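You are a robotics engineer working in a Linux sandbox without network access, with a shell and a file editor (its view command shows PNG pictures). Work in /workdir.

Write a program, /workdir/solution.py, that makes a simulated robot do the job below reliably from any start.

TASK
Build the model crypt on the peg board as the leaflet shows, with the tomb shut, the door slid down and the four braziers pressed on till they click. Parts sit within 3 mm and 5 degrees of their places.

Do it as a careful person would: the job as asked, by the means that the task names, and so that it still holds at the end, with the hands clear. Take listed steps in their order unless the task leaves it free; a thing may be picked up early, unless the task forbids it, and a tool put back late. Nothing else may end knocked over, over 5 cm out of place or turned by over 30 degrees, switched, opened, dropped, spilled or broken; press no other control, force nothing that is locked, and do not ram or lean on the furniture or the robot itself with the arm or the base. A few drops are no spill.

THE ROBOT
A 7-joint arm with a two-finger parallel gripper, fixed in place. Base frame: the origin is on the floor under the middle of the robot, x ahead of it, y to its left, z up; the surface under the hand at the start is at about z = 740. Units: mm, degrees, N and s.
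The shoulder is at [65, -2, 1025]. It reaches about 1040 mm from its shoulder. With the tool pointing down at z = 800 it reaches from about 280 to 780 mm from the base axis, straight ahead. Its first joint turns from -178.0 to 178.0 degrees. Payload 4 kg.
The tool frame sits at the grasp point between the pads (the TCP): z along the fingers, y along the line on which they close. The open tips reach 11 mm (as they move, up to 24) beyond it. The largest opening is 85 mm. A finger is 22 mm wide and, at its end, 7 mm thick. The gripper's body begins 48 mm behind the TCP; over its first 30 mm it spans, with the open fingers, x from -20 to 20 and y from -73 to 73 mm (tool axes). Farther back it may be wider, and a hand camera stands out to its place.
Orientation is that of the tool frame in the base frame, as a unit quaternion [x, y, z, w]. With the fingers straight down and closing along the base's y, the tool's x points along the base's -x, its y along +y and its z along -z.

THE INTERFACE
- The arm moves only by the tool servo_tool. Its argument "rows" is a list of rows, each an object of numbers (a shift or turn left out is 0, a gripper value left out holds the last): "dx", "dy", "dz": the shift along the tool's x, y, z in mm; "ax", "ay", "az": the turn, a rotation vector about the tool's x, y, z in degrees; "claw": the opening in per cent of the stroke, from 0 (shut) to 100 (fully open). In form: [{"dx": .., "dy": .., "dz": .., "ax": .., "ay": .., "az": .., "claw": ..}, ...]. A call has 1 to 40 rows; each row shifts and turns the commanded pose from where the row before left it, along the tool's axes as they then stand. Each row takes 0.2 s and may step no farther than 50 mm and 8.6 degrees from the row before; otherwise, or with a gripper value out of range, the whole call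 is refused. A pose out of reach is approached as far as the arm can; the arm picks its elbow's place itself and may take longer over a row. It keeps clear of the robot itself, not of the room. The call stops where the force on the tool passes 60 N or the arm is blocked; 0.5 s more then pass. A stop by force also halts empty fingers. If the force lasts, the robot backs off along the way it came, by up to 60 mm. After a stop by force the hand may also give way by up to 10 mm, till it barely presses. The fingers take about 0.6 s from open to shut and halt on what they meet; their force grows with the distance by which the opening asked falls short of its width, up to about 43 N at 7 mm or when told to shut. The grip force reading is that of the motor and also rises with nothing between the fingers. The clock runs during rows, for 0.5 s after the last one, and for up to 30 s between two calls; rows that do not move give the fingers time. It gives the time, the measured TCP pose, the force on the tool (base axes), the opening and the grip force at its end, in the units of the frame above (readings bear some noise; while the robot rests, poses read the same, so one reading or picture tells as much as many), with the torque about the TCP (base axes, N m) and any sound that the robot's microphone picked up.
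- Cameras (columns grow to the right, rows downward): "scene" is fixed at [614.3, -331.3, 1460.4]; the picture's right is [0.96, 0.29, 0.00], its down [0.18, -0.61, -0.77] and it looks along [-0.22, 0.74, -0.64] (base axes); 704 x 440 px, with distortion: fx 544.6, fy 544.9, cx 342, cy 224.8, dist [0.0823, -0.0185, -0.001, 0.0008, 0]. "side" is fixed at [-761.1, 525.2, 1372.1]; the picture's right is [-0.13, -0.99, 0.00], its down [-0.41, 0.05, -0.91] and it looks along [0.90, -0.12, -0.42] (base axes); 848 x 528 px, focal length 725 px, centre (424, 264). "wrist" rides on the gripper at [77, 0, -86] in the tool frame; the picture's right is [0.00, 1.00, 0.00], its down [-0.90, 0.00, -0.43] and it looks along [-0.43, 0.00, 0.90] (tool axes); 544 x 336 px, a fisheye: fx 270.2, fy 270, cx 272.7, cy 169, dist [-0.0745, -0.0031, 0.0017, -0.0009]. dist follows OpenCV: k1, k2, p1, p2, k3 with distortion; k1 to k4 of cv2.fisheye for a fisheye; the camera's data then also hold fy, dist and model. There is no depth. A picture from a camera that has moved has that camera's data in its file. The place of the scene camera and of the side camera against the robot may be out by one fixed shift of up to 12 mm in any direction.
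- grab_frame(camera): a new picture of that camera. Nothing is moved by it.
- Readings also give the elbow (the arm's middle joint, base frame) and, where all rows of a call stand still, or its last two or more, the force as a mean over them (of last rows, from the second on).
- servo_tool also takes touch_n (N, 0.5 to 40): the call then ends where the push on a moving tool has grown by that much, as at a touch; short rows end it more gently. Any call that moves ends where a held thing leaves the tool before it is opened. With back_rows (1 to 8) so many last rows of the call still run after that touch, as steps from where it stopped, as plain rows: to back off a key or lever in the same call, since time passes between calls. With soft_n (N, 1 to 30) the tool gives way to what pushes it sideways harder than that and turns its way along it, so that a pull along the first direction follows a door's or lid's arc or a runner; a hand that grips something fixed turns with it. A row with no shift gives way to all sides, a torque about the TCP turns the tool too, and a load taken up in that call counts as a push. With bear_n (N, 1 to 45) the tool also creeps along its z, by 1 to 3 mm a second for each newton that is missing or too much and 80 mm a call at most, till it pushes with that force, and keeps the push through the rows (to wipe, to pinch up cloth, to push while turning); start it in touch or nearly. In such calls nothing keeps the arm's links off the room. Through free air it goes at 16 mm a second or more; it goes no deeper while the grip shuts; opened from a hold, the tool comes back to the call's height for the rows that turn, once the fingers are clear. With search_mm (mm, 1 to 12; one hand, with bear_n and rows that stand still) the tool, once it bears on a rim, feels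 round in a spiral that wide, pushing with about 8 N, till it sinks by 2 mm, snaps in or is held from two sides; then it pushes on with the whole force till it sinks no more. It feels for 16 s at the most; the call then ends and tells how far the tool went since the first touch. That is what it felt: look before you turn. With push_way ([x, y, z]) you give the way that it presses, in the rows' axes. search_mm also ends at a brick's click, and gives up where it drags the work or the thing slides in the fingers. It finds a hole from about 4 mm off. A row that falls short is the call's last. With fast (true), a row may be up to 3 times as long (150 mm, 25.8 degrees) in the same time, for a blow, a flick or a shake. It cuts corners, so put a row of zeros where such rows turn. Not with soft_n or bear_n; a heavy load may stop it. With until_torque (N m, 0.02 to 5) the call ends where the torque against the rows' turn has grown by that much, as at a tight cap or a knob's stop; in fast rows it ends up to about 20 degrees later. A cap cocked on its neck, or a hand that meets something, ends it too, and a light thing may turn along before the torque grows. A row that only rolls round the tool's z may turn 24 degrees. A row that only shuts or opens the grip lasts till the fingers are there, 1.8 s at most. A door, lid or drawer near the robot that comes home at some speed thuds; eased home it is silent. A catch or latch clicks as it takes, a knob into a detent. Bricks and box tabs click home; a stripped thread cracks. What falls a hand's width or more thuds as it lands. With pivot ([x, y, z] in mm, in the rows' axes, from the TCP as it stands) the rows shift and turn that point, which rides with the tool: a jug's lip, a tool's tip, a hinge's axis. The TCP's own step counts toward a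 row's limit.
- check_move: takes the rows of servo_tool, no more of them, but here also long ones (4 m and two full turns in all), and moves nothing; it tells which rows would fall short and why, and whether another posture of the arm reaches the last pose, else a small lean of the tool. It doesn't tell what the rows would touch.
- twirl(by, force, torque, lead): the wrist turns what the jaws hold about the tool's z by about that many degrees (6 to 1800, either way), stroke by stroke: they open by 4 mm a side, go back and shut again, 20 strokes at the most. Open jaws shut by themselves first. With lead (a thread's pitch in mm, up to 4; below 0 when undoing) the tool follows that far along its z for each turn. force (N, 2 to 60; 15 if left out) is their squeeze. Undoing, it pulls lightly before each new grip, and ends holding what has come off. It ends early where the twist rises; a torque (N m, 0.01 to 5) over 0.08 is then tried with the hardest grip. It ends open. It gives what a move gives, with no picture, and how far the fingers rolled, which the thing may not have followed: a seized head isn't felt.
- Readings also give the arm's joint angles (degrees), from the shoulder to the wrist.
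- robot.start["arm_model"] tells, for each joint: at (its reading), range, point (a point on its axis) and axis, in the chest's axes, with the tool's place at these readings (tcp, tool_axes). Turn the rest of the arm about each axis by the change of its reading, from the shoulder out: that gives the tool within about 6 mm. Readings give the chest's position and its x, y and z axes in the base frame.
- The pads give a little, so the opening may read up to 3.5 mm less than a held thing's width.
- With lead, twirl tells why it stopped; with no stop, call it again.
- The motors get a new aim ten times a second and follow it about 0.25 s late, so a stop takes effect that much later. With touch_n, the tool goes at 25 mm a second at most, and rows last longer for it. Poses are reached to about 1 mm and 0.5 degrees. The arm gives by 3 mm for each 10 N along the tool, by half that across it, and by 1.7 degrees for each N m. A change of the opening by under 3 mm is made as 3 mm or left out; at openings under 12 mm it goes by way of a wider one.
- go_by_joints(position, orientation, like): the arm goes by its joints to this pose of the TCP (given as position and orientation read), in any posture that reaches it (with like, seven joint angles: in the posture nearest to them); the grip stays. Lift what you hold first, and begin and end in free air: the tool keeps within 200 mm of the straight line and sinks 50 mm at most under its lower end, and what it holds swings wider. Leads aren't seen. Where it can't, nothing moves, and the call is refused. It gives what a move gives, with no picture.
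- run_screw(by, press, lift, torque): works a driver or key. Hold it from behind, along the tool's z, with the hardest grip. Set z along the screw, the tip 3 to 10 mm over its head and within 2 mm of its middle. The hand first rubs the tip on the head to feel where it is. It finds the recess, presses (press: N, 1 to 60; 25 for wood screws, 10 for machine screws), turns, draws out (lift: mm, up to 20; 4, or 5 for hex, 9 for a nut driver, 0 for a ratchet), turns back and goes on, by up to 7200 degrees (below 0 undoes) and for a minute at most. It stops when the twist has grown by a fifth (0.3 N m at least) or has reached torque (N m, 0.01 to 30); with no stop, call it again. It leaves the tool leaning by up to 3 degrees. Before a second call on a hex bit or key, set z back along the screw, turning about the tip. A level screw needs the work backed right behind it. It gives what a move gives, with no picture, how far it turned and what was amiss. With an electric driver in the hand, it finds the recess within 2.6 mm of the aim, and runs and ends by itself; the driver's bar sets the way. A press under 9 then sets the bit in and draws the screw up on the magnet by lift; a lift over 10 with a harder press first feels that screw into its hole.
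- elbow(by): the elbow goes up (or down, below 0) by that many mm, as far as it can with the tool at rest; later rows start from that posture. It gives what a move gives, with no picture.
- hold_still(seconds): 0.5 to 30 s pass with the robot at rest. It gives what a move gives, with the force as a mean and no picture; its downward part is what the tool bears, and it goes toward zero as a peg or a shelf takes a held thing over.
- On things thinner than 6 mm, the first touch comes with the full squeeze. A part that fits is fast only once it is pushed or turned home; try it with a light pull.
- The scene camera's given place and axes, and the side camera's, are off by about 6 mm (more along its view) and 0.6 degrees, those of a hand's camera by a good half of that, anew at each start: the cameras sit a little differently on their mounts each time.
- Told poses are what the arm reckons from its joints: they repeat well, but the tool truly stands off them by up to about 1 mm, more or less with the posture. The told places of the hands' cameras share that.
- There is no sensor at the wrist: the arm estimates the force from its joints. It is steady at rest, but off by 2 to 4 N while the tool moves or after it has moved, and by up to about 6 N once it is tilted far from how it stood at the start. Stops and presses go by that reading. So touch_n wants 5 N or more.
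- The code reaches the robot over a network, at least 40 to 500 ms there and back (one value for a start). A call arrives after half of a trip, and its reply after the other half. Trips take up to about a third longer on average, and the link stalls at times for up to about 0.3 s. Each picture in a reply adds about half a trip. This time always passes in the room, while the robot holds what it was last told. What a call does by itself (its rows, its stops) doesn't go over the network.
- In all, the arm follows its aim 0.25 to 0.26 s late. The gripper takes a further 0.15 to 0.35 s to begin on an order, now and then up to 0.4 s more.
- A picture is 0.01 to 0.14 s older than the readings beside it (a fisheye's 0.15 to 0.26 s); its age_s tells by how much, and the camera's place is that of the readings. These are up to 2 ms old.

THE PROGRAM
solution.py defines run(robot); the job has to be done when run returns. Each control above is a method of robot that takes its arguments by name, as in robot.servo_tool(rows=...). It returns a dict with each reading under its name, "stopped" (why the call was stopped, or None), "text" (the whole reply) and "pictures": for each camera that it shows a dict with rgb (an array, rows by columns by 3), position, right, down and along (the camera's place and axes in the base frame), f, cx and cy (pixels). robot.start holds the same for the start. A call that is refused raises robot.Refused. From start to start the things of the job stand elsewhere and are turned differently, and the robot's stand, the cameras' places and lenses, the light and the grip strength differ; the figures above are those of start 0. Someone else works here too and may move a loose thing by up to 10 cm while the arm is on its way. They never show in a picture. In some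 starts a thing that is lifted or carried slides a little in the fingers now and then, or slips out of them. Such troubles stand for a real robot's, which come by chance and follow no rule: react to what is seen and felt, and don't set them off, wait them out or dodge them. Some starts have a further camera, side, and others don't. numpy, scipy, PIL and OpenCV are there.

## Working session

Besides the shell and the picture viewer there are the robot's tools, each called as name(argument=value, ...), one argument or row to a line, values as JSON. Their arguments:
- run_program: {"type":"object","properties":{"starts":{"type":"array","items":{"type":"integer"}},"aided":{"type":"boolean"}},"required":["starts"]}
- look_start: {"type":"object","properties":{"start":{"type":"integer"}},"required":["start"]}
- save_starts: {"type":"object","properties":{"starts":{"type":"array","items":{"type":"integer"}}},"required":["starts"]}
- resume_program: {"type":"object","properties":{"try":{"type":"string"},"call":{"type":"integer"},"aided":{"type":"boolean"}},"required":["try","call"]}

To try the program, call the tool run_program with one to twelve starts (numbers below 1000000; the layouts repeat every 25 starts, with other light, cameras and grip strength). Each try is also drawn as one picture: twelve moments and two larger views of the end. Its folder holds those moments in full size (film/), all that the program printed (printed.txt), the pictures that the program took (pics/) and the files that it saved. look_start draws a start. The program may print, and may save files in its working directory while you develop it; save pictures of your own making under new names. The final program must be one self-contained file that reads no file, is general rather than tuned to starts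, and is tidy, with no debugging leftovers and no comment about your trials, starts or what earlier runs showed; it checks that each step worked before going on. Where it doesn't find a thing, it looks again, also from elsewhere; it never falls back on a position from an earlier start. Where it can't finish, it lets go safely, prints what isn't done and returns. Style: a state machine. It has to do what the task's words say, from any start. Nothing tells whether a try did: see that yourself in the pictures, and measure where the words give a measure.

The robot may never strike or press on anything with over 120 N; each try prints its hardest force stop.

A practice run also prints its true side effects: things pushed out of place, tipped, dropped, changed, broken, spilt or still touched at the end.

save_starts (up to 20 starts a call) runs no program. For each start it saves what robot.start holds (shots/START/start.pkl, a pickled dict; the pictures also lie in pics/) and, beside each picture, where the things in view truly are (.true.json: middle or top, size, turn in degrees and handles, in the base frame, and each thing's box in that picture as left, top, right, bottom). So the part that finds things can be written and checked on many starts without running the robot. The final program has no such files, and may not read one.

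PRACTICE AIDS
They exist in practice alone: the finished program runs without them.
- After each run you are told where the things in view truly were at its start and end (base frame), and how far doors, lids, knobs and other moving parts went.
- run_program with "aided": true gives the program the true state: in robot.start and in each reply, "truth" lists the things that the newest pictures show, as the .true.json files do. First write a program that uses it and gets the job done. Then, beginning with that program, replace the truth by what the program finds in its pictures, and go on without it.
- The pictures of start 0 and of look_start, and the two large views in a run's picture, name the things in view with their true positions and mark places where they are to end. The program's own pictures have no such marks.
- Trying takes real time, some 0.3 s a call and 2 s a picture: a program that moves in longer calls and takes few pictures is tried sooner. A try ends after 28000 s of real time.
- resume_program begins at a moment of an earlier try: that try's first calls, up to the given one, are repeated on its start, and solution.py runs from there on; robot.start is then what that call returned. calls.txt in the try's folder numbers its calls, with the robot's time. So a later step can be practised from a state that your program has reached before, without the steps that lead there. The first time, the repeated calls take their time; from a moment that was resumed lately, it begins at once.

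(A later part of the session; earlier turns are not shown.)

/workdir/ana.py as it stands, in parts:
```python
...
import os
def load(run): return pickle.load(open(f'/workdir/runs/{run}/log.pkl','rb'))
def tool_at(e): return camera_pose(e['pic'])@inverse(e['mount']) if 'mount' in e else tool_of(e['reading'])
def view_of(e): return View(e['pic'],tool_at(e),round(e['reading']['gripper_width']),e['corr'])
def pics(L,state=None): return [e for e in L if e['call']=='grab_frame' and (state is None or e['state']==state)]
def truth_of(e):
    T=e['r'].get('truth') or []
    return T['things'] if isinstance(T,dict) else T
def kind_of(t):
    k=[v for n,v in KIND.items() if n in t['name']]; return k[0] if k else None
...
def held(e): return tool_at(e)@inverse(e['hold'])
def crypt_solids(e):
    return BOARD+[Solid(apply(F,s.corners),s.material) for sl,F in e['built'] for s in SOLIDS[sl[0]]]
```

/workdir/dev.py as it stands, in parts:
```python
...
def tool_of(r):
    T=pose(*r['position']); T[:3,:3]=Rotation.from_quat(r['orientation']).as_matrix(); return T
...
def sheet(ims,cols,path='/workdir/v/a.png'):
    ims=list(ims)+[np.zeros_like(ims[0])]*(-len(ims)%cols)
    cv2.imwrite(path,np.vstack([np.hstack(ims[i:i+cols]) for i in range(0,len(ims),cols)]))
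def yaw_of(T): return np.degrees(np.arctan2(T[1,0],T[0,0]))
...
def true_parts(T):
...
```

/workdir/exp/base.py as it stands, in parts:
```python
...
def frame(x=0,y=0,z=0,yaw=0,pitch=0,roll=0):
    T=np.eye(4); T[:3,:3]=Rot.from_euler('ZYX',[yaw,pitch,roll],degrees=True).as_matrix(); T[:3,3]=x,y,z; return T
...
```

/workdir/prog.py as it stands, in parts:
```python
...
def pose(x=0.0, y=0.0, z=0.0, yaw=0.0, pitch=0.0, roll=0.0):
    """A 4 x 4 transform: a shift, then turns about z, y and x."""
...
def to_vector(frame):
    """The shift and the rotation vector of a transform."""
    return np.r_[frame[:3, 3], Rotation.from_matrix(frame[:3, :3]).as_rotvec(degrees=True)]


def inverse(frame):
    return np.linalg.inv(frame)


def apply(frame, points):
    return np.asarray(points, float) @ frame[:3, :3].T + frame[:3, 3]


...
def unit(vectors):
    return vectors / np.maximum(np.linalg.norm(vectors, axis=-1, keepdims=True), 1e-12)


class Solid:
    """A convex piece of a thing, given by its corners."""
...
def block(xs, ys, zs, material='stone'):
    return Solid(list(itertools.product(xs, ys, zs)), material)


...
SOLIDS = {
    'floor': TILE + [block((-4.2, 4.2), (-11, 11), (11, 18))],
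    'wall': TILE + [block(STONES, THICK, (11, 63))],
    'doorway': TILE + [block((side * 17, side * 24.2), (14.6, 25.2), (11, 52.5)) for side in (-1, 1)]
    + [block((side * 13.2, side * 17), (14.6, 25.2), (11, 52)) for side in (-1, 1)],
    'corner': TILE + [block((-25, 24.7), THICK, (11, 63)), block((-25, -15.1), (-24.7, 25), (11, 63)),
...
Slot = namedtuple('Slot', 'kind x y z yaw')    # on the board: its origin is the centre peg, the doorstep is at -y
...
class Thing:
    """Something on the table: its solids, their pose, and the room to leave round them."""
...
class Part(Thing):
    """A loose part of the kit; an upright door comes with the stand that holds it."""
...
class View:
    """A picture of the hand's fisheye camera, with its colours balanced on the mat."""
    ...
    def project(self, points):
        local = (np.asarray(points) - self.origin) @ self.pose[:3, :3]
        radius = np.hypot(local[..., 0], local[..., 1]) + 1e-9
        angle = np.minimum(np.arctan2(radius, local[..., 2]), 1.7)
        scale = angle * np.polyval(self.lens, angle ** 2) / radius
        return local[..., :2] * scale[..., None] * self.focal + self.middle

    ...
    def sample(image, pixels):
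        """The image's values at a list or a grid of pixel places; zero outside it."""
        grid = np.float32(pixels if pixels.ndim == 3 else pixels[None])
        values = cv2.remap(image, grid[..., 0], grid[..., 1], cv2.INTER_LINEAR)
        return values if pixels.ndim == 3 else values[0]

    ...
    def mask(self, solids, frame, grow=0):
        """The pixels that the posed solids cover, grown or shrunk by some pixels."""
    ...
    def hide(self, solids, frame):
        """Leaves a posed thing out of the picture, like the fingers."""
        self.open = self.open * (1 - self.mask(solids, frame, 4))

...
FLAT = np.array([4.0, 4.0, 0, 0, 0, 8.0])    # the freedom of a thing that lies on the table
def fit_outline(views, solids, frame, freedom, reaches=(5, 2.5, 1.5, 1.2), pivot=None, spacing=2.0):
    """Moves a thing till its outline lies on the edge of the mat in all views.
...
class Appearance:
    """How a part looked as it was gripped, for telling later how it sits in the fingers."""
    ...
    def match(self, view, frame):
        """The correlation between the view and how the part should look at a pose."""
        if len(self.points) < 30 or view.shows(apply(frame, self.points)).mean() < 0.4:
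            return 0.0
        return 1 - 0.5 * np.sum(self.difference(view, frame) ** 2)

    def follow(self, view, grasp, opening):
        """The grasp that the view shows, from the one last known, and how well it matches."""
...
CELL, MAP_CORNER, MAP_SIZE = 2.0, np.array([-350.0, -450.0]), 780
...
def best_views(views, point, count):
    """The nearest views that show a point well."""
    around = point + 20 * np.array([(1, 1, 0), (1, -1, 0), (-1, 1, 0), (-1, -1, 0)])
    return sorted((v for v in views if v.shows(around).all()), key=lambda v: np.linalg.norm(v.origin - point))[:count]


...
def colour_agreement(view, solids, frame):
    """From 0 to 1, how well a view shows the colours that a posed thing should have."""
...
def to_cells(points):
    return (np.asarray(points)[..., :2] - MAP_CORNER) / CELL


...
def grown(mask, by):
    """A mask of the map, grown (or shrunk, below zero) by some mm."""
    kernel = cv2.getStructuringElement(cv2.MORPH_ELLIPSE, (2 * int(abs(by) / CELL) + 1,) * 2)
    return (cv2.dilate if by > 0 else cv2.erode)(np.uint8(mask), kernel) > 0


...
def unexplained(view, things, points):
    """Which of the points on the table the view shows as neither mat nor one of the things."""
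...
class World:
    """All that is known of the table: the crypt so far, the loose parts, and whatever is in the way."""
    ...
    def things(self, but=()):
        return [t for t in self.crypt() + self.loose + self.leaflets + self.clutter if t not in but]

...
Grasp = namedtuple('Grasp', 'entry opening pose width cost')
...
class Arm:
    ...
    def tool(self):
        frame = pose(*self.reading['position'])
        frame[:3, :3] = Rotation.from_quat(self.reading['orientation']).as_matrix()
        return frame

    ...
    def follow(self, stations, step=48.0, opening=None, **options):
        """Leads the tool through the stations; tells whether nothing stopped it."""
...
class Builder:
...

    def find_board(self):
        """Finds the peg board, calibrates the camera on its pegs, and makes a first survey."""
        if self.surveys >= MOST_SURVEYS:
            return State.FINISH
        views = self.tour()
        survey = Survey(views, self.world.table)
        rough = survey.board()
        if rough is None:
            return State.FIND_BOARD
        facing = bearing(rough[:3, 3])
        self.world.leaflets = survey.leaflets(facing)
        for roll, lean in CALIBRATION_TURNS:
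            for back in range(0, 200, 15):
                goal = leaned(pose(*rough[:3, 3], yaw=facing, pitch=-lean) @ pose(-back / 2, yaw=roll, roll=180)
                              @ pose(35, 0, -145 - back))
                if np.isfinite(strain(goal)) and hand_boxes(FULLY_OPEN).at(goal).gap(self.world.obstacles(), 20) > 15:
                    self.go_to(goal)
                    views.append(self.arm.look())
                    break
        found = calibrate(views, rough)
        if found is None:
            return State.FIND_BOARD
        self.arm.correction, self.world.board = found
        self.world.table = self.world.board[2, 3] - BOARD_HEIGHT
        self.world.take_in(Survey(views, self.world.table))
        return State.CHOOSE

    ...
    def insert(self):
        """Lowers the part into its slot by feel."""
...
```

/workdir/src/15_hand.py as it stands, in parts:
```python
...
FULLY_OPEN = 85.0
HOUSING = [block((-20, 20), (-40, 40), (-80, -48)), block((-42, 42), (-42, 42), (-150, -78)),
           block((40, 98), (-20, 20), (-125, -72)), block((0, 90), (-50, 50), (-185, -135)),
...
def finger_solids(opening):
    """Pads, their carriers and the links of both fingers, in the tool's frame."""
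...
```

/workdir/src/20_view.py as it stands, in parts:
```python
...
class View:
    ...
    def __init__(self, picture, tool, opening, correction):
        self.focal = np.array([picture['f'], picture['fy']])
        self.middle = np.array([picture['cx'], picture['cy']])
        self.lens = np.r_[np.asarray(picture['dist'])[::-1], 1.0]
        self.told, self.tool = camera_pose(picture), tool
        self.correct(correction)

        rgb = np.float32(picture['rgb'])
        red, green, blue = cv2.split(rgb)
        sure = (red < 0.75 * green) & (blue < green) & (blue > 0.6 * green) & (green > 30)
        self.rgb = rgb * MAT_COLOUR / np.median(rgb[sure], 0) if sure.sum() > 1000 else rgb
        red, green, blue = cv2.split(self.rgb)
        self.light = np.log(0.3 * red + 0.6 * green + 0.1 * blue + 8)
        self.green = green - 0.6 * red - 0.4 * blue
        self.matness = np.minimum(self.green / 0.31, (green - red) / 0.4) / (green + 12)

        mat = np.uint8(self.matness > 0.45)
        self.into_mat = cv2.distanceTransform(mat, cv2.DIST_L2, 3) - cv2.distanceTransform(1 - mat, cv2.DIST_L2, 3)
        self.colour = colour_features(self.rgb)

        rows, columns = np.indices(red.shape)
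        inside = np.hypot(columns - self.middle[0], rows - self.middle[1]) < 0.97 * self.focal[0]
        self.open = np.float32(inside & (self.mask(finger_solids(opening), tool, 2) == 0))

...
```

```bash
cd /workdir && cat >> ana.py <<'E'
def world_of(w,built=()):
    W=World(w['table']); W.board=w['board']; W.loose=[Part(k,P,q) for k,P,q in w['loose']]
    W.bare=np.unpackbits(w['bare'])[:MAP_SIZE**2].reshape(MAP_SIZE,MAP_SIZE)>0
    o=[Thing([Solid(c,'stone') for c in cs],P,m) for cs,P,m in w['other']]; W.leaflets,W.clutter=o[:w['nleaf']],o[w['nleaf']:]
    W.built={Slot(*s):F for s,F in built}; return W
def world_before(L,e):
    k=[i for i,x in enumerate(L) if x is e][0]
    return world_of([x for x in L[:k] if x['call']=='world'][-1]['world'],e['built'])
E
cat > /tmp/a4.py <<'E'
import sys; sys.path.insert(0,'/workdir')
from ana import *
L=load('014_start8')
ims=[]
for n in (242,262):
    e=[e for e in pics(L) if e['n']==n][0]; W=world_before(L,e); v=view_of(e)
    im=np.uint8(np.clip(v.rgb[...,::-1],0,255)).copy()
    for t in W.things():
        cs=cv2.findContours(v.mask(t.solids,t.pose),cv2.RETR_LIST,cv2.CHAIN_APPROX_NONE)[0]; cv2.drawContours(im,cs,-1,(0,0,255),1)
    place=e['part'][:3,3]
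    axis = np.arange(-130, 131, CELL)
    x, y = np.meshgrid(place[0] + axis, place[1] + axis)
    points = np.stack([x, y, np.full_like(x, W.table)], -1)
    bare = View.sample(np.float32(grown(W.bare, -4)), to_cells(points)) > 0.99
    bare &= unit(v.origin - points)[..., 2] > 0.55
    m=grown(bare & unexplained(v, W.things(), points), -2)
    for p in v.project(points[m]): im[int(p[1]),int(p[0])]=(255,0,255)
    ims.append(im)
sheet(ims,2)
E
python /tmp/a4.py; grep -A12 "3 wall direct" runs/014_start10/log.txt | cut -c1-250 | head -30
```

```text
83 t170 choose -> APPROACH (0.1s) j3 31 3 wall direct cost 0.0 w 11 tilt 0 at [381. 556. 756.]
      ~ best_part wall q 0.63 moved [0.2 0.4]
85 t173 approach -> GRIP (0.2s) j3 26 
90 t182 grip -> CARRY (0.1s) j3 25 
      ~ follow 0.15 -> 0.68 [-0.1  0.1  6.8  0.  -0.3 -0. ]
92 t186 carry -> INSERT (0.8s) j3 50 
      97 {'touch_n'} [-1.  -0.4  5.  -0.  -0.   0. ] F [1. 1. 1.] w 10.8 r 6: touch 
100 t217 insert -> CARRY (0.1s) j3 46 
      ~ follow 0.15 -> 0.68 [-0.3  0.   7.  -0.  -0.2 -0. ]
102 t219 carry -> INSERT (0.9s) j3 47 
106 insert RAISED Blocked ['insert:1452', 'settle:1235'] 
107 t230 recover -> FINISH (0.0s) j3 46 
108 t234 finish -> DONE (0.1s) j3 35 
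```

View /workdir/v/a.png

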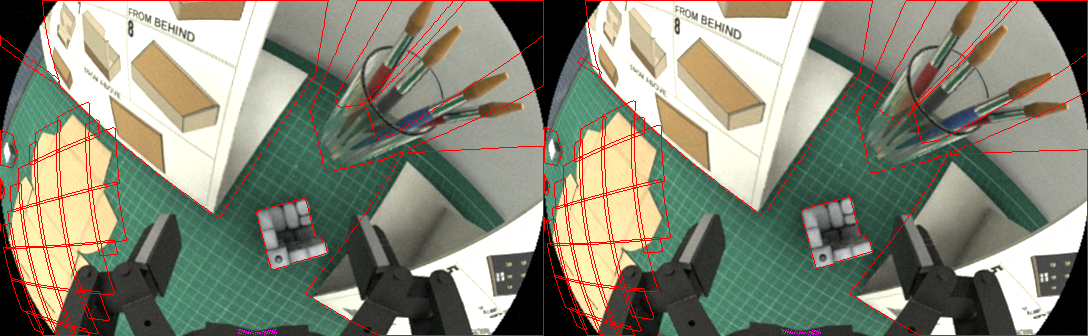

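```bash
cd /workdir && cat /tmp/t8.py | head -40; cat truth.py | head -20
```

```text
import sys; sys.path.insert(0,'/workdir')
from dev import *
from truth import things
cal=pickle.load(open('/workdir/cal.pkl','rb')); ims=[]; Ws={}
for s,(C,B) in cal.items():
    L=logviews(f'/workdir/runs/011_start{s}/log.pkl'); V0=[v for n,v in L if n=='survey']
    t=time.time(); S=Survey(V0,740); b=S.board(); C,b2=calibrate([v for n,v in L if n in('survey','cal')],b); t1=time.time()-t
    t=time.time(); S=Survey(V0,b2[2,3]-14); W=World(S.table); W.board=b2; W.take_in(S); t2=time.time()-t; Ws[s]=W
    print(s,'board',to_vector(inverse(B)@b2)[[0,1,5]],round(t1,1),round(t2,1),'leaf',[(int(yaw_of(f.pose)),int(f.solids[0].half[1]*2)) for f in W.leaflets],len(W.loose),'cols',[int(c.solids[0].half[2]*2) for c in W.clutter if c.solids[0].half[2]>3])
    T=true_parts(things(s)); o=[]
    for p in W.loose:
        k,Q=min(T,key=lambda t:np.linalg.norm(t[1][:2,3]-p.pose[:2,3])); d,a=distance(Q,p.pose)
        if k in('tomb','lid','door'): a=min(a,180-a)
        if not(k==p.kind and d<3 and a<8) and not(p.kind=='brazier' and d>30): o.append(f'{p.kind[:5]}{p.quality:.2f}({k[:4]} {d:.0f} {a:.0f})')
    print('   ',min(p.quality for p in W.loose),W.missing(),' '.join(sorted(o)))
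    ims.append(world_picture(W,450))
sheet(ims,4); pickle.dump(Ws,open('/workdir/worlds.pkl','wb'))
import json, numpy as np
def things(s):
    out=[]
    for c in ['scene','wrist','side']:
        try: t=json.load(open(f'/workdir/shots/{s}/pics/000_{c}.true.json'))['things']
        except Exception: continue
        for x in t:
            if not any(x['name']==y['name'] and x['centre']==y['centre'] for y in out): out.append(x)
    return out
```

```bash
cd /workdir && cat > mkdata.py <<'E'
from ana import *
from truth import things
D=pickle.load(open('surveys.pkl','rb')) if os.path.exists('surveys.pkl') else {}
def merge(lists):
    out=[]
    for T in lists:
        for x in T:
            if kind_of(x) and not any(x['name']==y['name'] and np.linalg.norm(np.subtract(x['centre'],y['centre']))<5 for y in out): out.append(x)
    return out
if not D:
    cal=pickle.load(open('cal.pkl','rb'))
    for s,(C,B) in cal.items():
        L=pickle.load(open(f'runs/011_start{s}/log.pkl','rb'))
        D[f'011_{s}']=dict(raw=[(c,tool_of(r),round(r['gripper_width'])) for n,c,r in L if n in('survey','cal')],corr=C,board=B,truth=true_parts(things(s)))
for run in sorted(os.listdir('runs')):
    if run[:3]>='013' and run not in D and os.path.exists(f'runs/{run}/log.pkl'):
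        L=load(run); P=pics(L,'find_board'); Q=pics(L,'approach')
        if not P or not Q: continue
        s=int(run.split('start')[1])
        T=merge([truth_of(e) for e in P])
        D[run]=dict(raw=[(e['pic'],tool_at(e),round(e['reading']['gripper_width'])) for e in P],corr=Q[0]['corr'],board=Q[0]['board'],truth=true_parts(T))
pickle.dump(D,open('surveys.pkl','wb'))
print({k:(len(d['raw']),len(d['truth'])) for k,d in D.items()})
E
python mkdata.py
python - <<'E'
import re
p='/workdir/src/20_view.py'; s=open(p).read()
s=s.replace("""        self.open = np.float32(inside & (self.mask(finger_solids(opening), tool, 2) == 0))""",
"""        self.open = np.float32(inside & (self.mask(finger_solids(opening) + [PALM], tool, 2) == 0))""")
open(p,'w').write(s)
p='/workdir/src/15_hand.py'; s=open(p).read()
s=s.replace("""HOUSING = [block((-20, 20), (-40, 40), (-80, -48)), block((-42, 42), (-42, 42), (-150, -78)),""",
"""PALM = block((-20, 20), (-40, 40), (-80, -48))
HOUSING = [PALM, block((-42, 42), (-42, 42), (-150, -78)),""")
open(p,'w').write(s)
E
cat > /tmp/a5.py <<'E'
import sys; sys.path.insert(0,'/workdir')
from ana import *
ims=[]
for run,n in (('014_start8',242),('014_start3',212),('014_start3',215),('014_start9',33)):
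    e=[e for e in pics(load(run)) if e['n']==n][0]; v=view_of(e)
    im=np.uint8(np.clip(v.rgb[...,::-1]*1.8,0,255)).copy()
    cv2.drawContours(im,cv2.findContours(np.uint8(v.open),cv2.RETR_LIST,cv2.CHAIN_APPROX_NONE)[0],-1,(0,0,255),1); ims.append(im[200:])
sheet(ims,2)
E
python /tmp/a5.py
```

```text
{'011_1': (15, 15), '011_2': (15, 15), '011_3': (15, 15), '011_5': (15, 15), '011_8': (15, 15), '011_11': (15, 15), '011_20': (15, 15), '011_21': (15, 15), '013_start0': (14, 15), '014_start1': (15, 15), '014_start10': (15, 15), '014_start3': (15, 15), '014_start4': (14, 15), '014_start6': (15, 15), '014_start7': (15, 15), '014_start8': (14, 15), '014_start9': (15, 15)}
```

View /workdir/v/a.png

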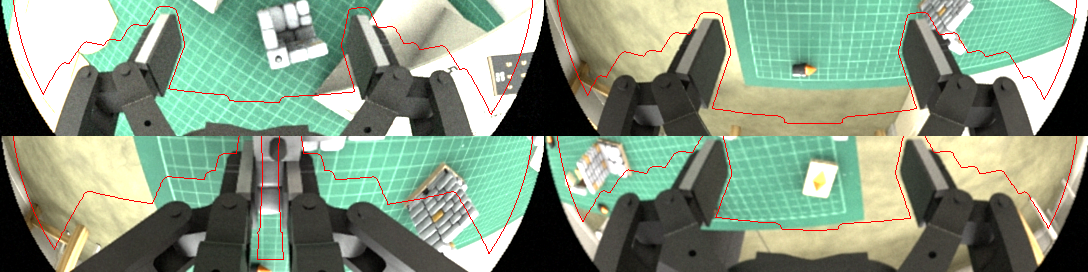

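```bash
cd /workdir && cat > /tmp/c1.py <<'E'
import sys; sys.path.insert(0,'/workdir')
from ana import *
D=pickle.load(open('/workdir/surveys.pkl','rb'))
def contrast(view):
    f=cv2.GaussianBlur(view.colour*np.float32([4,4,1]),(0,0),1.0)
    g=np.sqrt((cv2.Sobel(f,cv2.CV_32F,1,0)**2+cv2.Sobel(f,cv2.CV_32F,0,1)**2).sum(-1))/8
    return cv2.dilate(g,np.ones((3,3)))
def feats(views,solids,frame):
    out=[]
    for view in views:
        rings = cv2.findContours(view.mask(solids, frame), cv2.RETR_LIST, cv2.CHAIN_APPROX_NONE)[0]
        columns, rows = np.concatenate(rings)[:, 0].T
        weights = view.open[rows, columns] * np.linalg.norm(frame[:3, 3] - view.origin) / view.focal[0]
        out.append((weights,view.into_mat[rows, columns],view.con[rows,columns],colour_agreement(view, solids, frame)))
    return out
R=[]
for name,d in D.items():
    V=[View(c,T,w,d['corr']) for c,T,w in d['raw']]
    for v in V: v.con=contrast(v)
    for k,P in d['truth']:
        if k not in('floor','wall','doorway','corner'): continue
        for sub,VV in (('all',V),('tour',V[:9])):
            bv=best_views(VV,P[:3,3]+[0,0,5],6)
            if not bv: print(name,k,'no views'); continue
            F=fit_outline(bv[:3],SOLIDS[k],P,FLAT,(5,3),spacing=3).pose
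            H={(kk,y):feats(bv,SOLIDS[kk],F@pose(yaw=y)) for kk in('floor','wall','doorway','corner') for y in ((0,) if kk=='floor' else (0,90,180,270))}
            R.append((name+sub,k,P[:2,3].round(),H))
pickle.dump(R,open('/tmp/c1.pkl','wb'))
E
time python /tmp/c1.py
cat > /tmp/c2.py <<'E'
import pickle,numpy as np
R=pickle.load(open('/tmp/c1.pkl','rb'))
def score(F,a,c0,c1,p):
    m=sum(w@(np.exp(-(o/2.2)**4)-2.0*(o>2.5)+a*(o<-2.5)*(np.clip(c/c1,0,1)-c0)) for w,o,c,g in F); g=np.mean([f[3] for f in F])
    return m*g**p
for a,c0,c1,p in [(0,0,1,1),(0,0,1,0.5),(0,0,1,0),(1,0.4,0.15,1),(1,0.4,0.15,0.5),(1,0.5,0.1,0.5),(1,0.3,0.2,0.5),(1.5,0.5,0.15,0.5),(1,0.4,0.15,0)]:
    rs=[]
    for n,k,pl,H in R:
        S={h:score(F,a,c0,c1,p) for h,F in H.items()}; t=S.pop((k,0)); h=max(S,key=S.get); rs.append((round(t/S[h],2),n,k,h))
    rs.sort(); print((a,c0,c1,p),len(rs),[r[0] for r in rs[:12]],rs[0][1:],rs[2][1:])
E
python /tmp/c2.py
```

```text
(0, 0, 1, 1) 306 [np.float64(0.93), np.float64(0.95), np.float64(1.02), np.float64(1.02), np.float64(1.02), np.float64(1.03), np.float64(1.05), np.float64(1.06), np.float64(1.06), np.float64(1.06), np.float64(1.06), np.float64(1.07)] ('014_start9all', 'doorway', ('floor', 0)) ('011_8all', 'corner', ('wall', 0))
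(0, 0, 1, 0.5) 306 [np.float64(0.98), np.float64(1.0), np.float64(1.03), np.float64(1.03), np.float64(1.03), np.float64(1.04), np.float64(1.04), np.float64(1.05), np.float64(1.05), np.float64(1.06), np.float64(1.07), np.float64(1.07)] ('014_start9all', 'doorway', ('floor', 0)) ('011_8all', 'corner', ('wall', 0))
(0, 0, 1, 0) 306 [np.float64(0.98), np.float64(0.98), np.float64(1.04), np.float64(1.04), np.float64(1.04), np.float64(1.04), np.float64(1.04), np.float64(1.04), np.float64(1.04), np.float64(1.05), np.float64(1.06), np.float64(1.07)] ('014_start9all', 'doorway', ('wall', 0)) ('011_2tour', 'doorway', ('wall', 90))
(1, 0.4, 0.15, 1) 306 [np.float64(0.96), np.float64(0.96), np.float64(0.98), np.float64(0.98), np.float64(0.99), np.float64(1.01), np.float64(1.01), np.float64(1.01), np.float64(1.02), np.float64(1.02), np.float64(1.02), np.float64(1.02)] ('011_20all', 'corner', ('doorway', 90)) ('011_20all', 'wall', ('doorway', 0))
(1, 0.4, 0.15, 0.5) 306 [np.float64(0.97), np.float64(0.97), np.float64(0.99), np.float64(0.99), np.float64(0.99), np.float64(0.99), np.float64(1.0), np.float64(1.01), np.float64(1.02), np.float64(1.02), np.float64(1.02), np.float64(1.02)] ('011_20all', 'corner', ('doorway', 90)) ('011_20all', 'wall', ('doorway', 0))
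(1, 0.5, 0.1, 0.5) 306 [np.float64(0.98), np.float64(0.99), np.float64(0.99), np.float64(1.0), np.float64(1.0), np.float64(1.01), np.float64(1.02), np.float64(1.02), np.float64(1.02), np.float64(1.03), np.float64(1.03), np.float64(1.03)] ('011_20all', 'corner', ('doorway', 90)) ('013_start0all', 'wall', ('doorway', 0))
(1, 0.3, 0.2, 0.5) 306 [np.float64(0.96), np.float64(0.98), np.float64(0.98), np.float64(0.98), np.float64(0.98), np.float64(0.98), np.float64(1.0), np.float64(1.02), np.float64(1.02), np.float64(1.02), np.float64(1.02), np.float64(1.03)] ('011_20tour', 'wall', ('doorway', 0)) ('011_20all', 'wall', ('doorway', 0))
(1.5, 0.5, 0.15, 0.5) 306 [np.float64(0.94), np.float64(0.95), np.float64(0.96), np.float64(0.96), np.float64(0.97), np.float64(0.97), np.float64(0.97), np.float64(0.99), np.float64(0.99), np.float64(0.99), np.float64(1.0), np.float64(1.0)] ('011_20tour', 'wall', ('doorway', 0)) ('011_20all', 'wall', ('doorway', 0))
(1, 0.4, 0.15, 0) 306 [np.float64(0.97), np.float64(0.98), np.float64(0.98), np.float64(0.99), np.float64(0.99), np.float64(0.99), np.float64(1.0), np.float64(1.0), np.float64(1.01), np.float64(1.01), np.float64(1.01), np.float64(1.02)] ('014_start4tour', 'wall', ('doorway', 0)) ('014_start4all', 'wall', ('doorway', 0))
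real	2m37.098s
user	2m36.:00s
sys	0m6.179s
```

```bash
cd /workdir && cat > /tmp/c3.py <<'E'
import sys; sys.path.insert(0,'/workdir')
from ana import *
TILES=('floor','wall','doorway','corner')
def feats(views,solids,frame):
    out=[]
    for view in views:
        m=view.mask(solids, frame)
        rings = cv2.findContours(m, cv2.RETR_LIST, cv2.CHAIN_APPROX_NONE)[0]
        columns, rows = np.concatenate(rings)[:, 0].T
        k=np.linalg.norm(frame[:3, 3] - view.origin) / view.focal[0]
        sel=(view.mask(solids,frame,-1)*view.open)>0
        out.append((view.open[rows, columns]*k,view.into_mat[rows, columns],colour_agreement(view, solids, frame),k*k,view.into_mat[sel],view.colour[sel]))
    return out
def hyps(bv,F): return {(kk,y):feats(bv,SOLIDS[kk],F@pose(yaw=y)) for kk in TILES for y in ((0,) if kk=='floor' else (0,90,180,270))}
R=[]
for run in ['013_start0']+['014_start%d'%s for s in (1,3,4,6,7,8,9,10)]:
    L=load(run)
    for e in pics(L,'approach'):
        if e['kind'] not in TILES or e['part'][2,2]<0.9: continue
        T=[(k,P) for k,P in true_parts(truth_of(e)) if k in TILES and np.linalg.norm(P[:2,3]-e['part'][:2,3])<10]
        if not T: continue
        k,P=T[0]; v=view_of(e); F=fit_outline([v],SOLIDS[k],P,FLAT,(5,3),spacing=3).pose
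        R.append((run+'_%d'%e['n'],k,P[:2,3].round(),hyps([v],F)))
pickle.dump(R,open('/tmp/c3.pkl','wb'))
D=pickle.load(open('/workdir/surveys.pkl','rb')); R=[]
for name,d in D.items():
    V=[View(c,T,w,d['corr']) for c,T,w in d['raw']]
    for k,P in d['truth']:
        if k not in TILES: continue
        bv=best_views(V[:9],P[:3,3]+[0,0,5],6)
        F=fit_outline(bv[:3],SOLIDS[k],P,FLAT,(5,3),spacing=3).pose
        R.append((name,k,P[:2,3].round(),hyps(bv,F)))
pickle.dump(R,open('/tmp/c4.pkl','wb'))
E
time python /tmp/c3.py
cat > /tmp/c2.py <<'E'
import pickle,numpy as np,sys
sys.path.insert(0,'/workdir')
from prog import likeness
def outline(F):
    return sum(f[0]@(np.exp(-(f[1]/2.2)**4)-2.0*(f[1]>2.5)) for f in F)*np.mean([f[2] for f in F])
def area(F,pm,t,cap):
    s=0
    for w,o,g,a,io,c in F:
        l=np.exp(-0.5*((c[:,0]/0.08)**2+(c[:,1]/0.1)**2))
        s+=a*np.sum(np.where(io>0,-pm,np.minimum(l/cap,1)-t))
    return s
for f in('/tmp/c3.pkl','/tmp/c4.pkl'):
  R=pickle.load(open(f,'rb'))
  for nm,fn in [('outline',outline)]+[(p,lambda F,p=p:area(F,*p)) for p in [(3,0.3,0.3),(6,0.3,0.3),(3,0.5,0.3),(6,0.5,0.1),(10,0.5,0.3)]]+[(('mix',k),lambda F,k=k:outline(F)+k*area(F,3,0.5,0.3)) for k in (0.03,0.06,0.12)]:
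    rs=[]
    for n,k,pl,H in R:
        S={h:fn(F) for h,F in H.items()}; t=S.pop((k,0)); h=max(S,key=S.get); rs.append((round(float(t/S[h]),2) if S[h]>0 else 9,n,k,h))
    rs.sort(); print(nm,len(rs),[r[0] for r in rs[:10]],rs[0][1:],rs[1][1:])
E
python /tmp/c2.py
```

```text
outline 86 [1.06, 1.07, 1.12, 1.13, 1.14, 1.14, 1.14, 1.15, 1.15, 1.15] ('013_start0_219', 'corner', ('wall', 0)) ('014_start8_126', 'wall', ('doorway', 0))
(3, 0.3, 0.3) 86 [1.01, 1.02, 1.02, 1.02, 1.02, 1.02, 1.02, 1.02, 1.02, 1.03] ('014_start6_236', 'corner', ('wall', 90)) ('013_start0_219', 'corner', ('wall', 0))
(6, 0.3, 0.3) 86 [1.01, 1.02, 1.02, 1.02, 1.02, 1.02, 1.02, 1.02, 1.02, 1.03] ('014_start6_236', 'corner', ('wall', 90)) ('013_start0_219', 'corner', ('wall', 0))
(3, 0.5, 0.3) 86 [1.02, 1.02, 1.02, 1.02, 1.02, 1.02, 1.02, 1.02, 1.02, 1.03] ('013_start0_219', 'corner', ('wall', 0)) ('014_start1_33', 'corner', ('wall', 0))
(6, 0.5, 0.1) 86 [1.02, 1.02, 1.02, 1.02, 1.02, 1.02, 1.02, 1.02, 1.02, 1.03] ('013_start0_219', 'corner', ('wall', 0)) ('014_start1_33', 'corner', ('wall', 0))
(10, 0.5, 0.3) 86 [1.02, 1.02, 1.02, 1.02, 1.02, 1.02, 1.02, 1.02, 1.02, 1.03] ('013_start0_219', 'corner', ('wall', 0)) ('014_start1_33', 'corner', ('wall', 0))
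('mix', 0.03) 86 [1.05, 1.06, 1.1, 1.1, 1.11, 1.12, 1.12, 1.12, 1.12, 1.13] ('013_start0_219', 'corner', ('wall', 0)) ('014_start8_126', 'wall', ('doorway', 0))
('mix', 0.06) 86 [1.04, 1.05, 1.08, 1.09, 1.1, 1.1, 1.1, 1.1, 1.1, 1.1] ('013_start0_219', 'corner', ('wall', 0)) ('014_start8_126', 'wall', ('doorway', 0))
('mix', 0.12) 86 [1.03, 1.04, 1.06, 1.07, 1.07, 1.08, 1.08, 1.08, 1.08, 1.08] ('013_start0_219', 'corner', ('wall', 0)) ('014_start8_126', 'wall', ('doorway', 0))
outline 153 [0.95, 1.02, 1.03, 1.05, 1.06, 1.06, 1.07, 1.07, 1.07, 1.09] ('014_start9', 'doorway', ('floor', 0)) ('014_start8', 'corner', ('wall', 0))
(3, 0.3, 0.3) 153 [1.0, 1.02, 1.02, 1.02, 1.03, 1.03, 1.03, 1.03, 1.04, 1.04] ('014_start9', 'doorway', ('wall', 0)) ('011_8', 'corner', ('wall', 0))
(6, 0.3, 0.3) 153 [1.0, 1.01, 1.01, 1.02, 1.03, 1.03, 1.03, 1.04, 1.04, 1.05] ('014_start9', 'doorway', ('wall', 0)) ('011_8', 'corner', ('wall', 0))
(3, 0.5, 0.3) 153 [1.01, 1.01, 1.01, 1.02, 1.03, 1.03, 1.04, 1.05, 1.05, 1.05] ('011_2', 'doorway', ('doorway', 90)) ('011_8', 'corner', ('wall', 0))
(6, 0.5, 0.1) 153 [1.01, 1.01, 1.02, 1.02, 1.03, 1.03, 1.04, 1.04, 1.05, 1.05] ('011_8', 'corner', ('wall', 0)) ('014_start8', 'corner', ('wall', 0))
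(10, 0.5, 0.3) 153 [0.99, 0.99, 1.01, 1.02, 1.02, 1.02, 1.02, 1.03, 1.03, 1.03] ('011_2', 'doorway', ('doorway', 90)) ('011_8', 'corner', ('wall', 0))
('mix', 0.03) 153 [1.0, 1.02, 1.03, 1.04, 1.05, 1.06, 1.07, 1.07, 1.07, 1.08] ('014_start9', 'doorway', ('floor', 0)) ('014_start8', 'corner', ('wall', 0))
('mix', 0.06) 153 [1.02, 1.02, 1.02, 1.04, 1.05, 1.05, 1.06, 1.07, 1.07, 1.07] ('011_8', 'corner', ('wall', 0)) ('014_start8', 'corner', ('wall', 0))
('mix', 0.12) 153 [1.02, 1.02, 1.04, 1.04, 1.04, 1.05, 1.06, 1.06, 1.06, 1.07] ('011_8', 'corner', ('wall', 0)) ('014_start8', 'corner', ('wall', 0))
real	1m37.764s
user	1m36.384s
sys	0m4.416s
```

```bash
cd /workdir && cat > /tmp/a6.py <<'E'
import sys; sys.path.insert(0,'/workdir')
from ana import *
for run in ['013_start0']+['014_start%d'%s for s in (1,3,4,6,7,8,9,10)]:
    L=load(run); seq={}
    for e in pics(L):
        for t in truth_of(e):
            if not kind_of(t):
                v=(tuple(t['centre']),t.get('yaw')); s=seq.setdefault(t['name'],[])
                if v not in s: s.append(v)
    b=[e for e in pics(L,'approach')][0]['board']
    print(run,apply(b,[0,-6,0]).round(1),round(yaw_of(b),1),{k:v for k,v in seq.items() if 'board' in k or len(v)>1})
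print(list(seq))
E
python /tmp/a6.py | cut -c1-420
```

```text
013_start0 [380.7 347.8 753. ] -43.4 {'peg board': [((381.0, 348.0, 752.0), -43.0)]}
014_start1 [608.4 286.1 754. ] -33.0 {'peg board': [((608.0, 287.0, 752.0), -33.0)]}
014_start3 [621.7 394.5 754.2] -41.3 {'peg board': [((622.0, 394.0, 752.0), -41.0)]}
014_start4 [473.2 218.9 754. ] -144.1 {'peg board': [((474.0, 219.0, 752.0), -144.0)]}
014_start6 [488.5 394.1 754. ] -47.3 {'peg board': [((488.0, 394.0, 752.0), -47.0)]}
014_start7 [449.1 390.5 754. ] -45.1 {'peg board': [((448.0, 392.0, 752.0), -45.0), ((448.0, 391.0, 752.0), -45.0)]}
014_start8 [400.4 347.5 754. ] -134.5 {'peg board': [((401.0, 347.0, 752.0), -135.0), ((400.0, 346.0, 752.0), -135.0), ((401.0, 346.0, 752.0), -135.0)]}
014_start9 [523.8 384.8 754.1] -52.6 {'peg board': [((523.0, 385.0, 752.0), -53.0)]}
014_start10 [443.5 334.3 754.1] -53.4 {'peg board': [((443.0, 335.0, 752.0), -53.0)]}
['peg board']
```

```bash
cd /workdir && cat > /tmp/a7.py <<'E'
import sys; sys.path.insert(0,'/workdir')
from ana import *
for run in ['013_start0']+['014_start%d'%s for s in (1,3,4,6,7,8)]:
    L=load(run); out=[];out2=[]
    for st,o in (('carry',out),('release',out2)):
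      for e in pics(L,st):
        if e['seat'] is None or (st=='release' and e['reading']['gripper_width']<80): continue
        v=view_of(e)
        if st=='carry': v.hide(SOLIDS[e['kind']],held(e))
        f=fit_outline([v],crypt_solids(e),e['board'],(1.5,1.5,2,0,0,0.5),(4,2,1.2),spacing=4)
        d=to_vector(inverse(e['board'])@f.pose)
        o.append(np.r_[d[[0,1,2,5]],f.share,np.max(f.doubt[:2]),e['kind']=='brazier'])
    for nm,o in (('hover',out),('after',out2)):
        o=np.array(o); a=o[o[:,6]==0]; b=o[o[:,6]==1]
        print(run,nm,'mean',a.mean(0)[:6],'sd',a.std(0)[:4],'minshare %.2f'%o[:,4].min(),'braz',np.abs(b[:,:2]).max().round(1) if len(b) else '')
E
time python /tmp/a7.py
```

```text
013_start0 hover mean [-0.12 -0.1  -0.48 -0.07  0.95  0.23] sd [0.22 0.14 0.42 0.05] minshare 0.67 braz 3.1
013_start0 after mean [-0.2  -0.15 -0.47 -0.07  0.94  0.2 ] sd [0.15 0.18 0.35 0.05] minshare 0.63 braz 3.1
014_start1 hover mean [-0.16 -0.09 -0.24 -0.    0.97  0.23] sd [0.28 0.18 0.5  0.08] minshare 0.00 braz 0.9
014_start1 after mean [-0.19 -0.08 -0.24 -0.07  0.94  0.21] sd [0.2  0.27 0.52 0.06] minshare 0.69 braz 0.8
014_start3 hover mean [ 0.05 -0.22 -0.01 -0.    0.97  0.24] sd [0.19 0.26 0.44 0.06] minshare 0.90 braz 0.5
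014_start3 after mean [ 0.05 -0.19 -0.    0.    0.95  0.19] sd [0.19 0.23 0.39 0.05] minshare 0.75 braz 0.5
014_start4 hover mean [-0.1  -0.49  0.33 -0.03  0.96  0.21] sd [0.13 0.19 0.49 0.09] minshare 0.68 braz 1.6
014_start4 after mean [ 0.06 -0.43  0.34 -0.03  0.94  0.19] sd [0.18 0.18 0.39 0.05] minshare 0.62 braz 1.5
014_start6 hover mean [-0.11  0.09 -0.67  0.03  0.97  0.22] sd [0.15 0.25 0.32 0.05] minshare 0.73 braz 1.8
014_start6 after mean [-0.15 -0.15 -0.67  0.01  0.95  0.19] sd [0.16 0.3  0.32 0.04] minshare 0.71 braz 1.7
014_start7 hover mean [-0.35 -0.31 -0.11  0.01  0.96  0.22] sd [0.35 0.3  0.39 0.06] minshare 0.74 braz 1.0
014_start7 after mean [-0.41 -0.35 -0.11 -0.01  0.93  0.19] sd [0.19 0.22 0.33 0.05] minshare 0.74 braz 1.2
014_start8 hover mean [ 0.47 -0.02 -0.12 -0.19  0.97  0.23] sd [0.53 0.1  0.36 0.16] minshare 0.89 braz 
014_start8 after mean [ 0.58  0.03 -0.15 -0.24  0.94  0.2 ] sd [0.53 0.15 0.43 0.16] minshare 0.86 braz 
real	0m20.430s
user	0m20.014s
sys	0m0.588s
```

```bash
cd /workdir && cat > /tmp/a8.py <<'E'
import sys; sys.path.insert(0,'/workdir')
from ana import *
from collections import defaultdict
M=defaultdict(list); M2=defaultdict(list)
for run in ['013_start0']+['014_start%d'%s for s in (1,3,4,6,7,8,10)]:
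    L=load(run); P=pics(L); A=None
    for a,b in zip(P,P[1:]):
        if a['state']=='approach' and b['state']=='grip':
            v=view_of(b); g=Grasp(*b['grasp']); tool=b['part']@g.entry
            off = to_vector(inverse(tool) @ v.tool); hold0=g.pose @ pose(off[0], 0, off[2], pitch=off[4])
            A=Appearance(v,SOLIDS[b['kind']],v.tool@inverse(hold0))
        if b['state']=='insert':
            v=view_of(b); m0=A.match(v,held(b)); h,m=A.follow(v,b['hold'],b['load'])
            d=inverse(b['board']@b['seat']); z0=(d@held(b))[2,3]; z1=(d@v.tool@inverse(h))[2,3]
            M2[b['kind']].append((m0,m,z0,z1,run[-2:],b['n']))
        if a['state']=='insert' and b['state']=='release':
            B=Appearance(view_of(a),SOLIDS[a['kind']],held(a)); v=view_of(b)
            M[a['kind']].append((B.match(v,held(a)),B.match(v,pose(z=-4)@held(a)),B.match(v,held(a)@pose(pitch=4,roll=4))))
for k,v in M.items(): v=np.array(v); print(k,len(v),'stay min/med',v[:,0].min().round(2),np.median(v[:,0]).round(2),'moved max',v[:,1:].max(0))
for k,v in M2.items():
    a=np.array([x[:4] for x in v]); print(k,len(v),'m0 min/med %.2f %.2f'%(a[:,0].min(),np.median(a[:,0])),'m min %.2f'%a[:,1].min(),'z0',a[:,2].min().round(1),a[:,2].max().round(1),[(np.round(x[:4],2).tolist(),*x[4:]) for x in v if x[1]-x[0]>0.15 and abs(x[2]-x[3])>1.5])
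E
time python /tmp/a8.py
```

```text
floor 8 stay min/med 0.91 0.96 moved max [0.54 0.71]
tomb 8 stay min/med 0.89 0.95 moved max [0.55 0.83]
lid 8 stay min/med 0.85 0.95 moved max [0.75 0.88]
wall 21 stay min/med 0.7 0.95 moved max [0.85 0.63]
doorway 7 stay min/med 0.9 0.97 moved max [0.74 0.7 ]
corner 27 stay min/med 0.41 0.93 moved max [0.85 0.55]
door 6 stay min/med 0.84 0.92 moved max [0.32 0.13]
brazier 23 stay min/med 0.27 0.84 moved max [0.93 0.81]
floor 8 m0 min/med 0.82 0.89 m min 0.85 z0 -0.6 0.5 []
tomb 8 m0 min/med 0.43 0.73 m min 0.49 z0 -0.7 1.6 []
lid 8 m0 min/med 0.56 0.87 m min 0.56 z0 -0.0 1.6 []
wall 22 m0 min/med 0.22 0.84 m min 0.74 z0 -0.9 4.7 [([0.22, 0.74, 4.71, -0.95], '10', 99)]
doorway 7 m0 min/med 0.60 0.75 m min 0.71 z0 -0.2 1.3 [([0.6, 0.87, 1.07, 7.84], 't8', 157)]
corner 27 m0 min/med -0.08 0.69 m min 0.37 z0 -0.7 1.7 [([-0.08, 0.37, -0.71, 6.54], 't3', 287)]
door 6 m0 min/med 0.05 0.29 m min 0.52 z0 0.0 0.5 [([0.05, 0.7, 0.13, -12.23], 't0', 308), ([0.29, 0.52, 0.12, -12.12], 't1', 449), ([0.42, 0.74, 0.02, -16.98], 't3', 342), ([0.36, 0.72, 0.15, -14.25], 't4', 254), ([0.17, 0.79, 0.45, -18.3], 't6', 287), ([0.3, 0.77, 0.4, -13.85], 't7', 281)]
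brazier 25 m0 min/med -0.02 0.41 m min 0.29 z0 -1.8 6.4 [([0.16, 0.43, 1.14, -2.3], 't1', 468), ([0.49, 0.65, -0.09, -9.57], 't1', 532), ([0.37, 0.53, 0.09, -4.6], 't1', 635), ([0.19, 0.46, -0.15, -15.88], 't3', 361), ([-0.02, 0.46, 0.9, -17.27], 't6', 306), ([0.1, 0.43, 0.48, -3.52], 't6', 344), ([0.24, 0.44, 1.03, -8.94], 't6', 416), ([0.33, 0.56, -0.19, -5.86], 't7', 317)]
real	0m51.297s
user	0m50.580s
sys	0m0.768s
```

```bash
cd /workdir && grep -h -B6 "~ follow" runs/014_*/log.txt | grep -E "choose|follow" | sed -E 's/ t[0-9]+ choose -> APPROACH \(.*\) j3 -?[0-9]+//' | cut -c1-110 | head -50; cat > /tmp/a9.py <<'E'
import sys; sys.path.insert(0,'/workdir')
from ana import *
ims=[]
for run in ['013_start0']+['014_start%d'%s for s in (1,3,4,6,7,8,10)]:
    L=load(run); P=pics(L); A=None
    for a,b in zip(P,P[1:]):
        if a['state']=='insert' and b['state']=='release' and a['kind']!='brazier':
            B=Appearance(view_of(a),SOLIDS[a['kind']],held(a)); v=view_of(b); m=B.match(v,held(a))
            if m<0.8:
                print(run,a['n'],a['kind'],round(m,2),round(B.match(v,a['board']@a['seat']),2),to_vector(inverse(a['board']@a['seat'])@held(a)).round(1),to_vector(inverse(tool_at(a))@tool_at(b)).round(1))
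                ims+=[x['pic']['rgb'][100:,130:420,::-1] for x in (a,b)]
sheet(ims,4)
E
python /tmp/a9.py
```

```text
356 8 corner direct cost 1.1 w 11 tilt 0 at [666. 128. 772.]
      ~ follow 0.63 -> 0.84 [-1.1  0.1  1.  -0.   2.7  0. ]
454 12 brazier direct cost 7.2 w 18 tilt 52 at [578. 103. 749.]
      ~ follow 0.21 -> 0.48 [-14.   -0.   11.9   0.    8.    0. ]
31 0 floor direct cost 5.9 w 50.8 tilt 8 at [774. 210. 748.]
      ~ follow 0.60 -> 0.92 [-1.3  0.1  2.7  0.   2.8 -0. ]
83 3 wall direct cost 0.0 w 11 tilt 0 at [381. 556. 756.]
      ~ follow 0.15 -> 0.68 [-0.1  0.1  6.8  0.  -0.3 -0. ]
      ~ follow 0.15 -> 0.68 [-0.3  0.   7.  -0.  -0.2 -0. ]
274 9 corner direct cost 8.6 w 11 tilt 52 at [398. 350. 756.]
      ~ follow -0.02 -> 0.39 [12.6  0.2 -4.1  0.   0.3  0. ]
84 3 wall direct cost 0.0 w 11 tilt 0 at [521. 456. 756.]
      ~ follow -0.07 -> 0.81 [-0.6  0.3  7.6  0.   0.6  0. ]
343 14 brazier direct cost 7.3 w 18 tilt 52 at [570. -30. 749.]
      ~ follow 0.04 -> 0.29 [ 4.6  0.3  0.   0.  -9.   0. ]
292 12 brazier direct cost 8.7 w 18 tilt 30 at [270. 400. 749.]
      ~ follow -0.00 -> 0.48 [-8.6  0.5 15.4  0.  -1.8 -0. ]
329 13 brazier direct cost 9.0 w 18 tilt 30 at [504. 182. 749.]
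      ~ follow 0.11 -> 0.44 [-2.  1.  5.  0.  4.  0.]
365 14 brazier direct cost 9.9 w 18 tilt 30 at [190. 450. 749.]
      ~ follow 0.50 -> 0.71 [-5.2 -0.2  6.8  0.   2.   0. ]
401 15 brazier direct cost 7.8 w 18 tilt 38 at [504. 182. 749.]
      ~ follow 0.20 -> 0.41 [-3.2  0.6  7.6  0.  -0.2  0. ]
50 1 tomb direct cost 1.6 w 24 tilt 0 at [510. 525. 749.]
      ~ follow 0.52 -> 0.74 [ 0.4 -0.1  1.1 -0.   1.   0. ]
68 2 lid direct cost 2.4 w 26 tilt 0 at [503. 242. 747.]
      ~ follow 0.70 -> 0.95 [ 0.  -0.2  2.4 -0.   2.8 -0. ]
124 5 wall STAGE cost 0.9 w 11 tilt 15 at [770. 308. 756.]
      ~ follow 0.17 -> 0.86 [-2.2 -0.2  6.7 -0.   2.2 -0. ]
199 8 corner direct cost 1.1 w 11 tilt 0 at [174. 395. 772.]
      ~ follow 0.30 -> 0.60 [-1.7  0.2  3.1 -0.   3.2  0. ]
242 10 corner direct cost 1.3 w 11 tilt 0 at [641. 275. 772.]
      ~ follow 0.20 -> 0.59 [ 2.7  0.3 -0.4  0.  -3.9  0. ]
304 13 brazier direct cost 7.8 w 18 tilt 30 at [254. 448. 749.]
      ~ follow 0.29 -> 0.56 [-4.9 -0.1  9.7 -0.   1.7  0. ]
014_start3 322 corner 0.75 0.64 [-0.3  0.1  1.4  0.1  0.2 -0.2] [-1.2 -0.1  0.   0.1 -0.7  0. ]
014_start7 237 corner 0.59 0.83 [ 0.2  0.2  1.3 -3.2  0.4 -0.3] [ 0.  0.  0. -0.  0.  0.]
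014_start7 260 corner 0.41 0.55 [ 0.7  0.1  1.7 -0.7  1.1  2.1] [ 0.1 -0.1 -0.2  0.1  0.   0.1]
014_start8 138 wall 0.7 0.86 [-0.2  0.2  2.6 -0.  -0.   0. ] [ 0.4 -1.5  0.1  0.   0.  -0. ]
```

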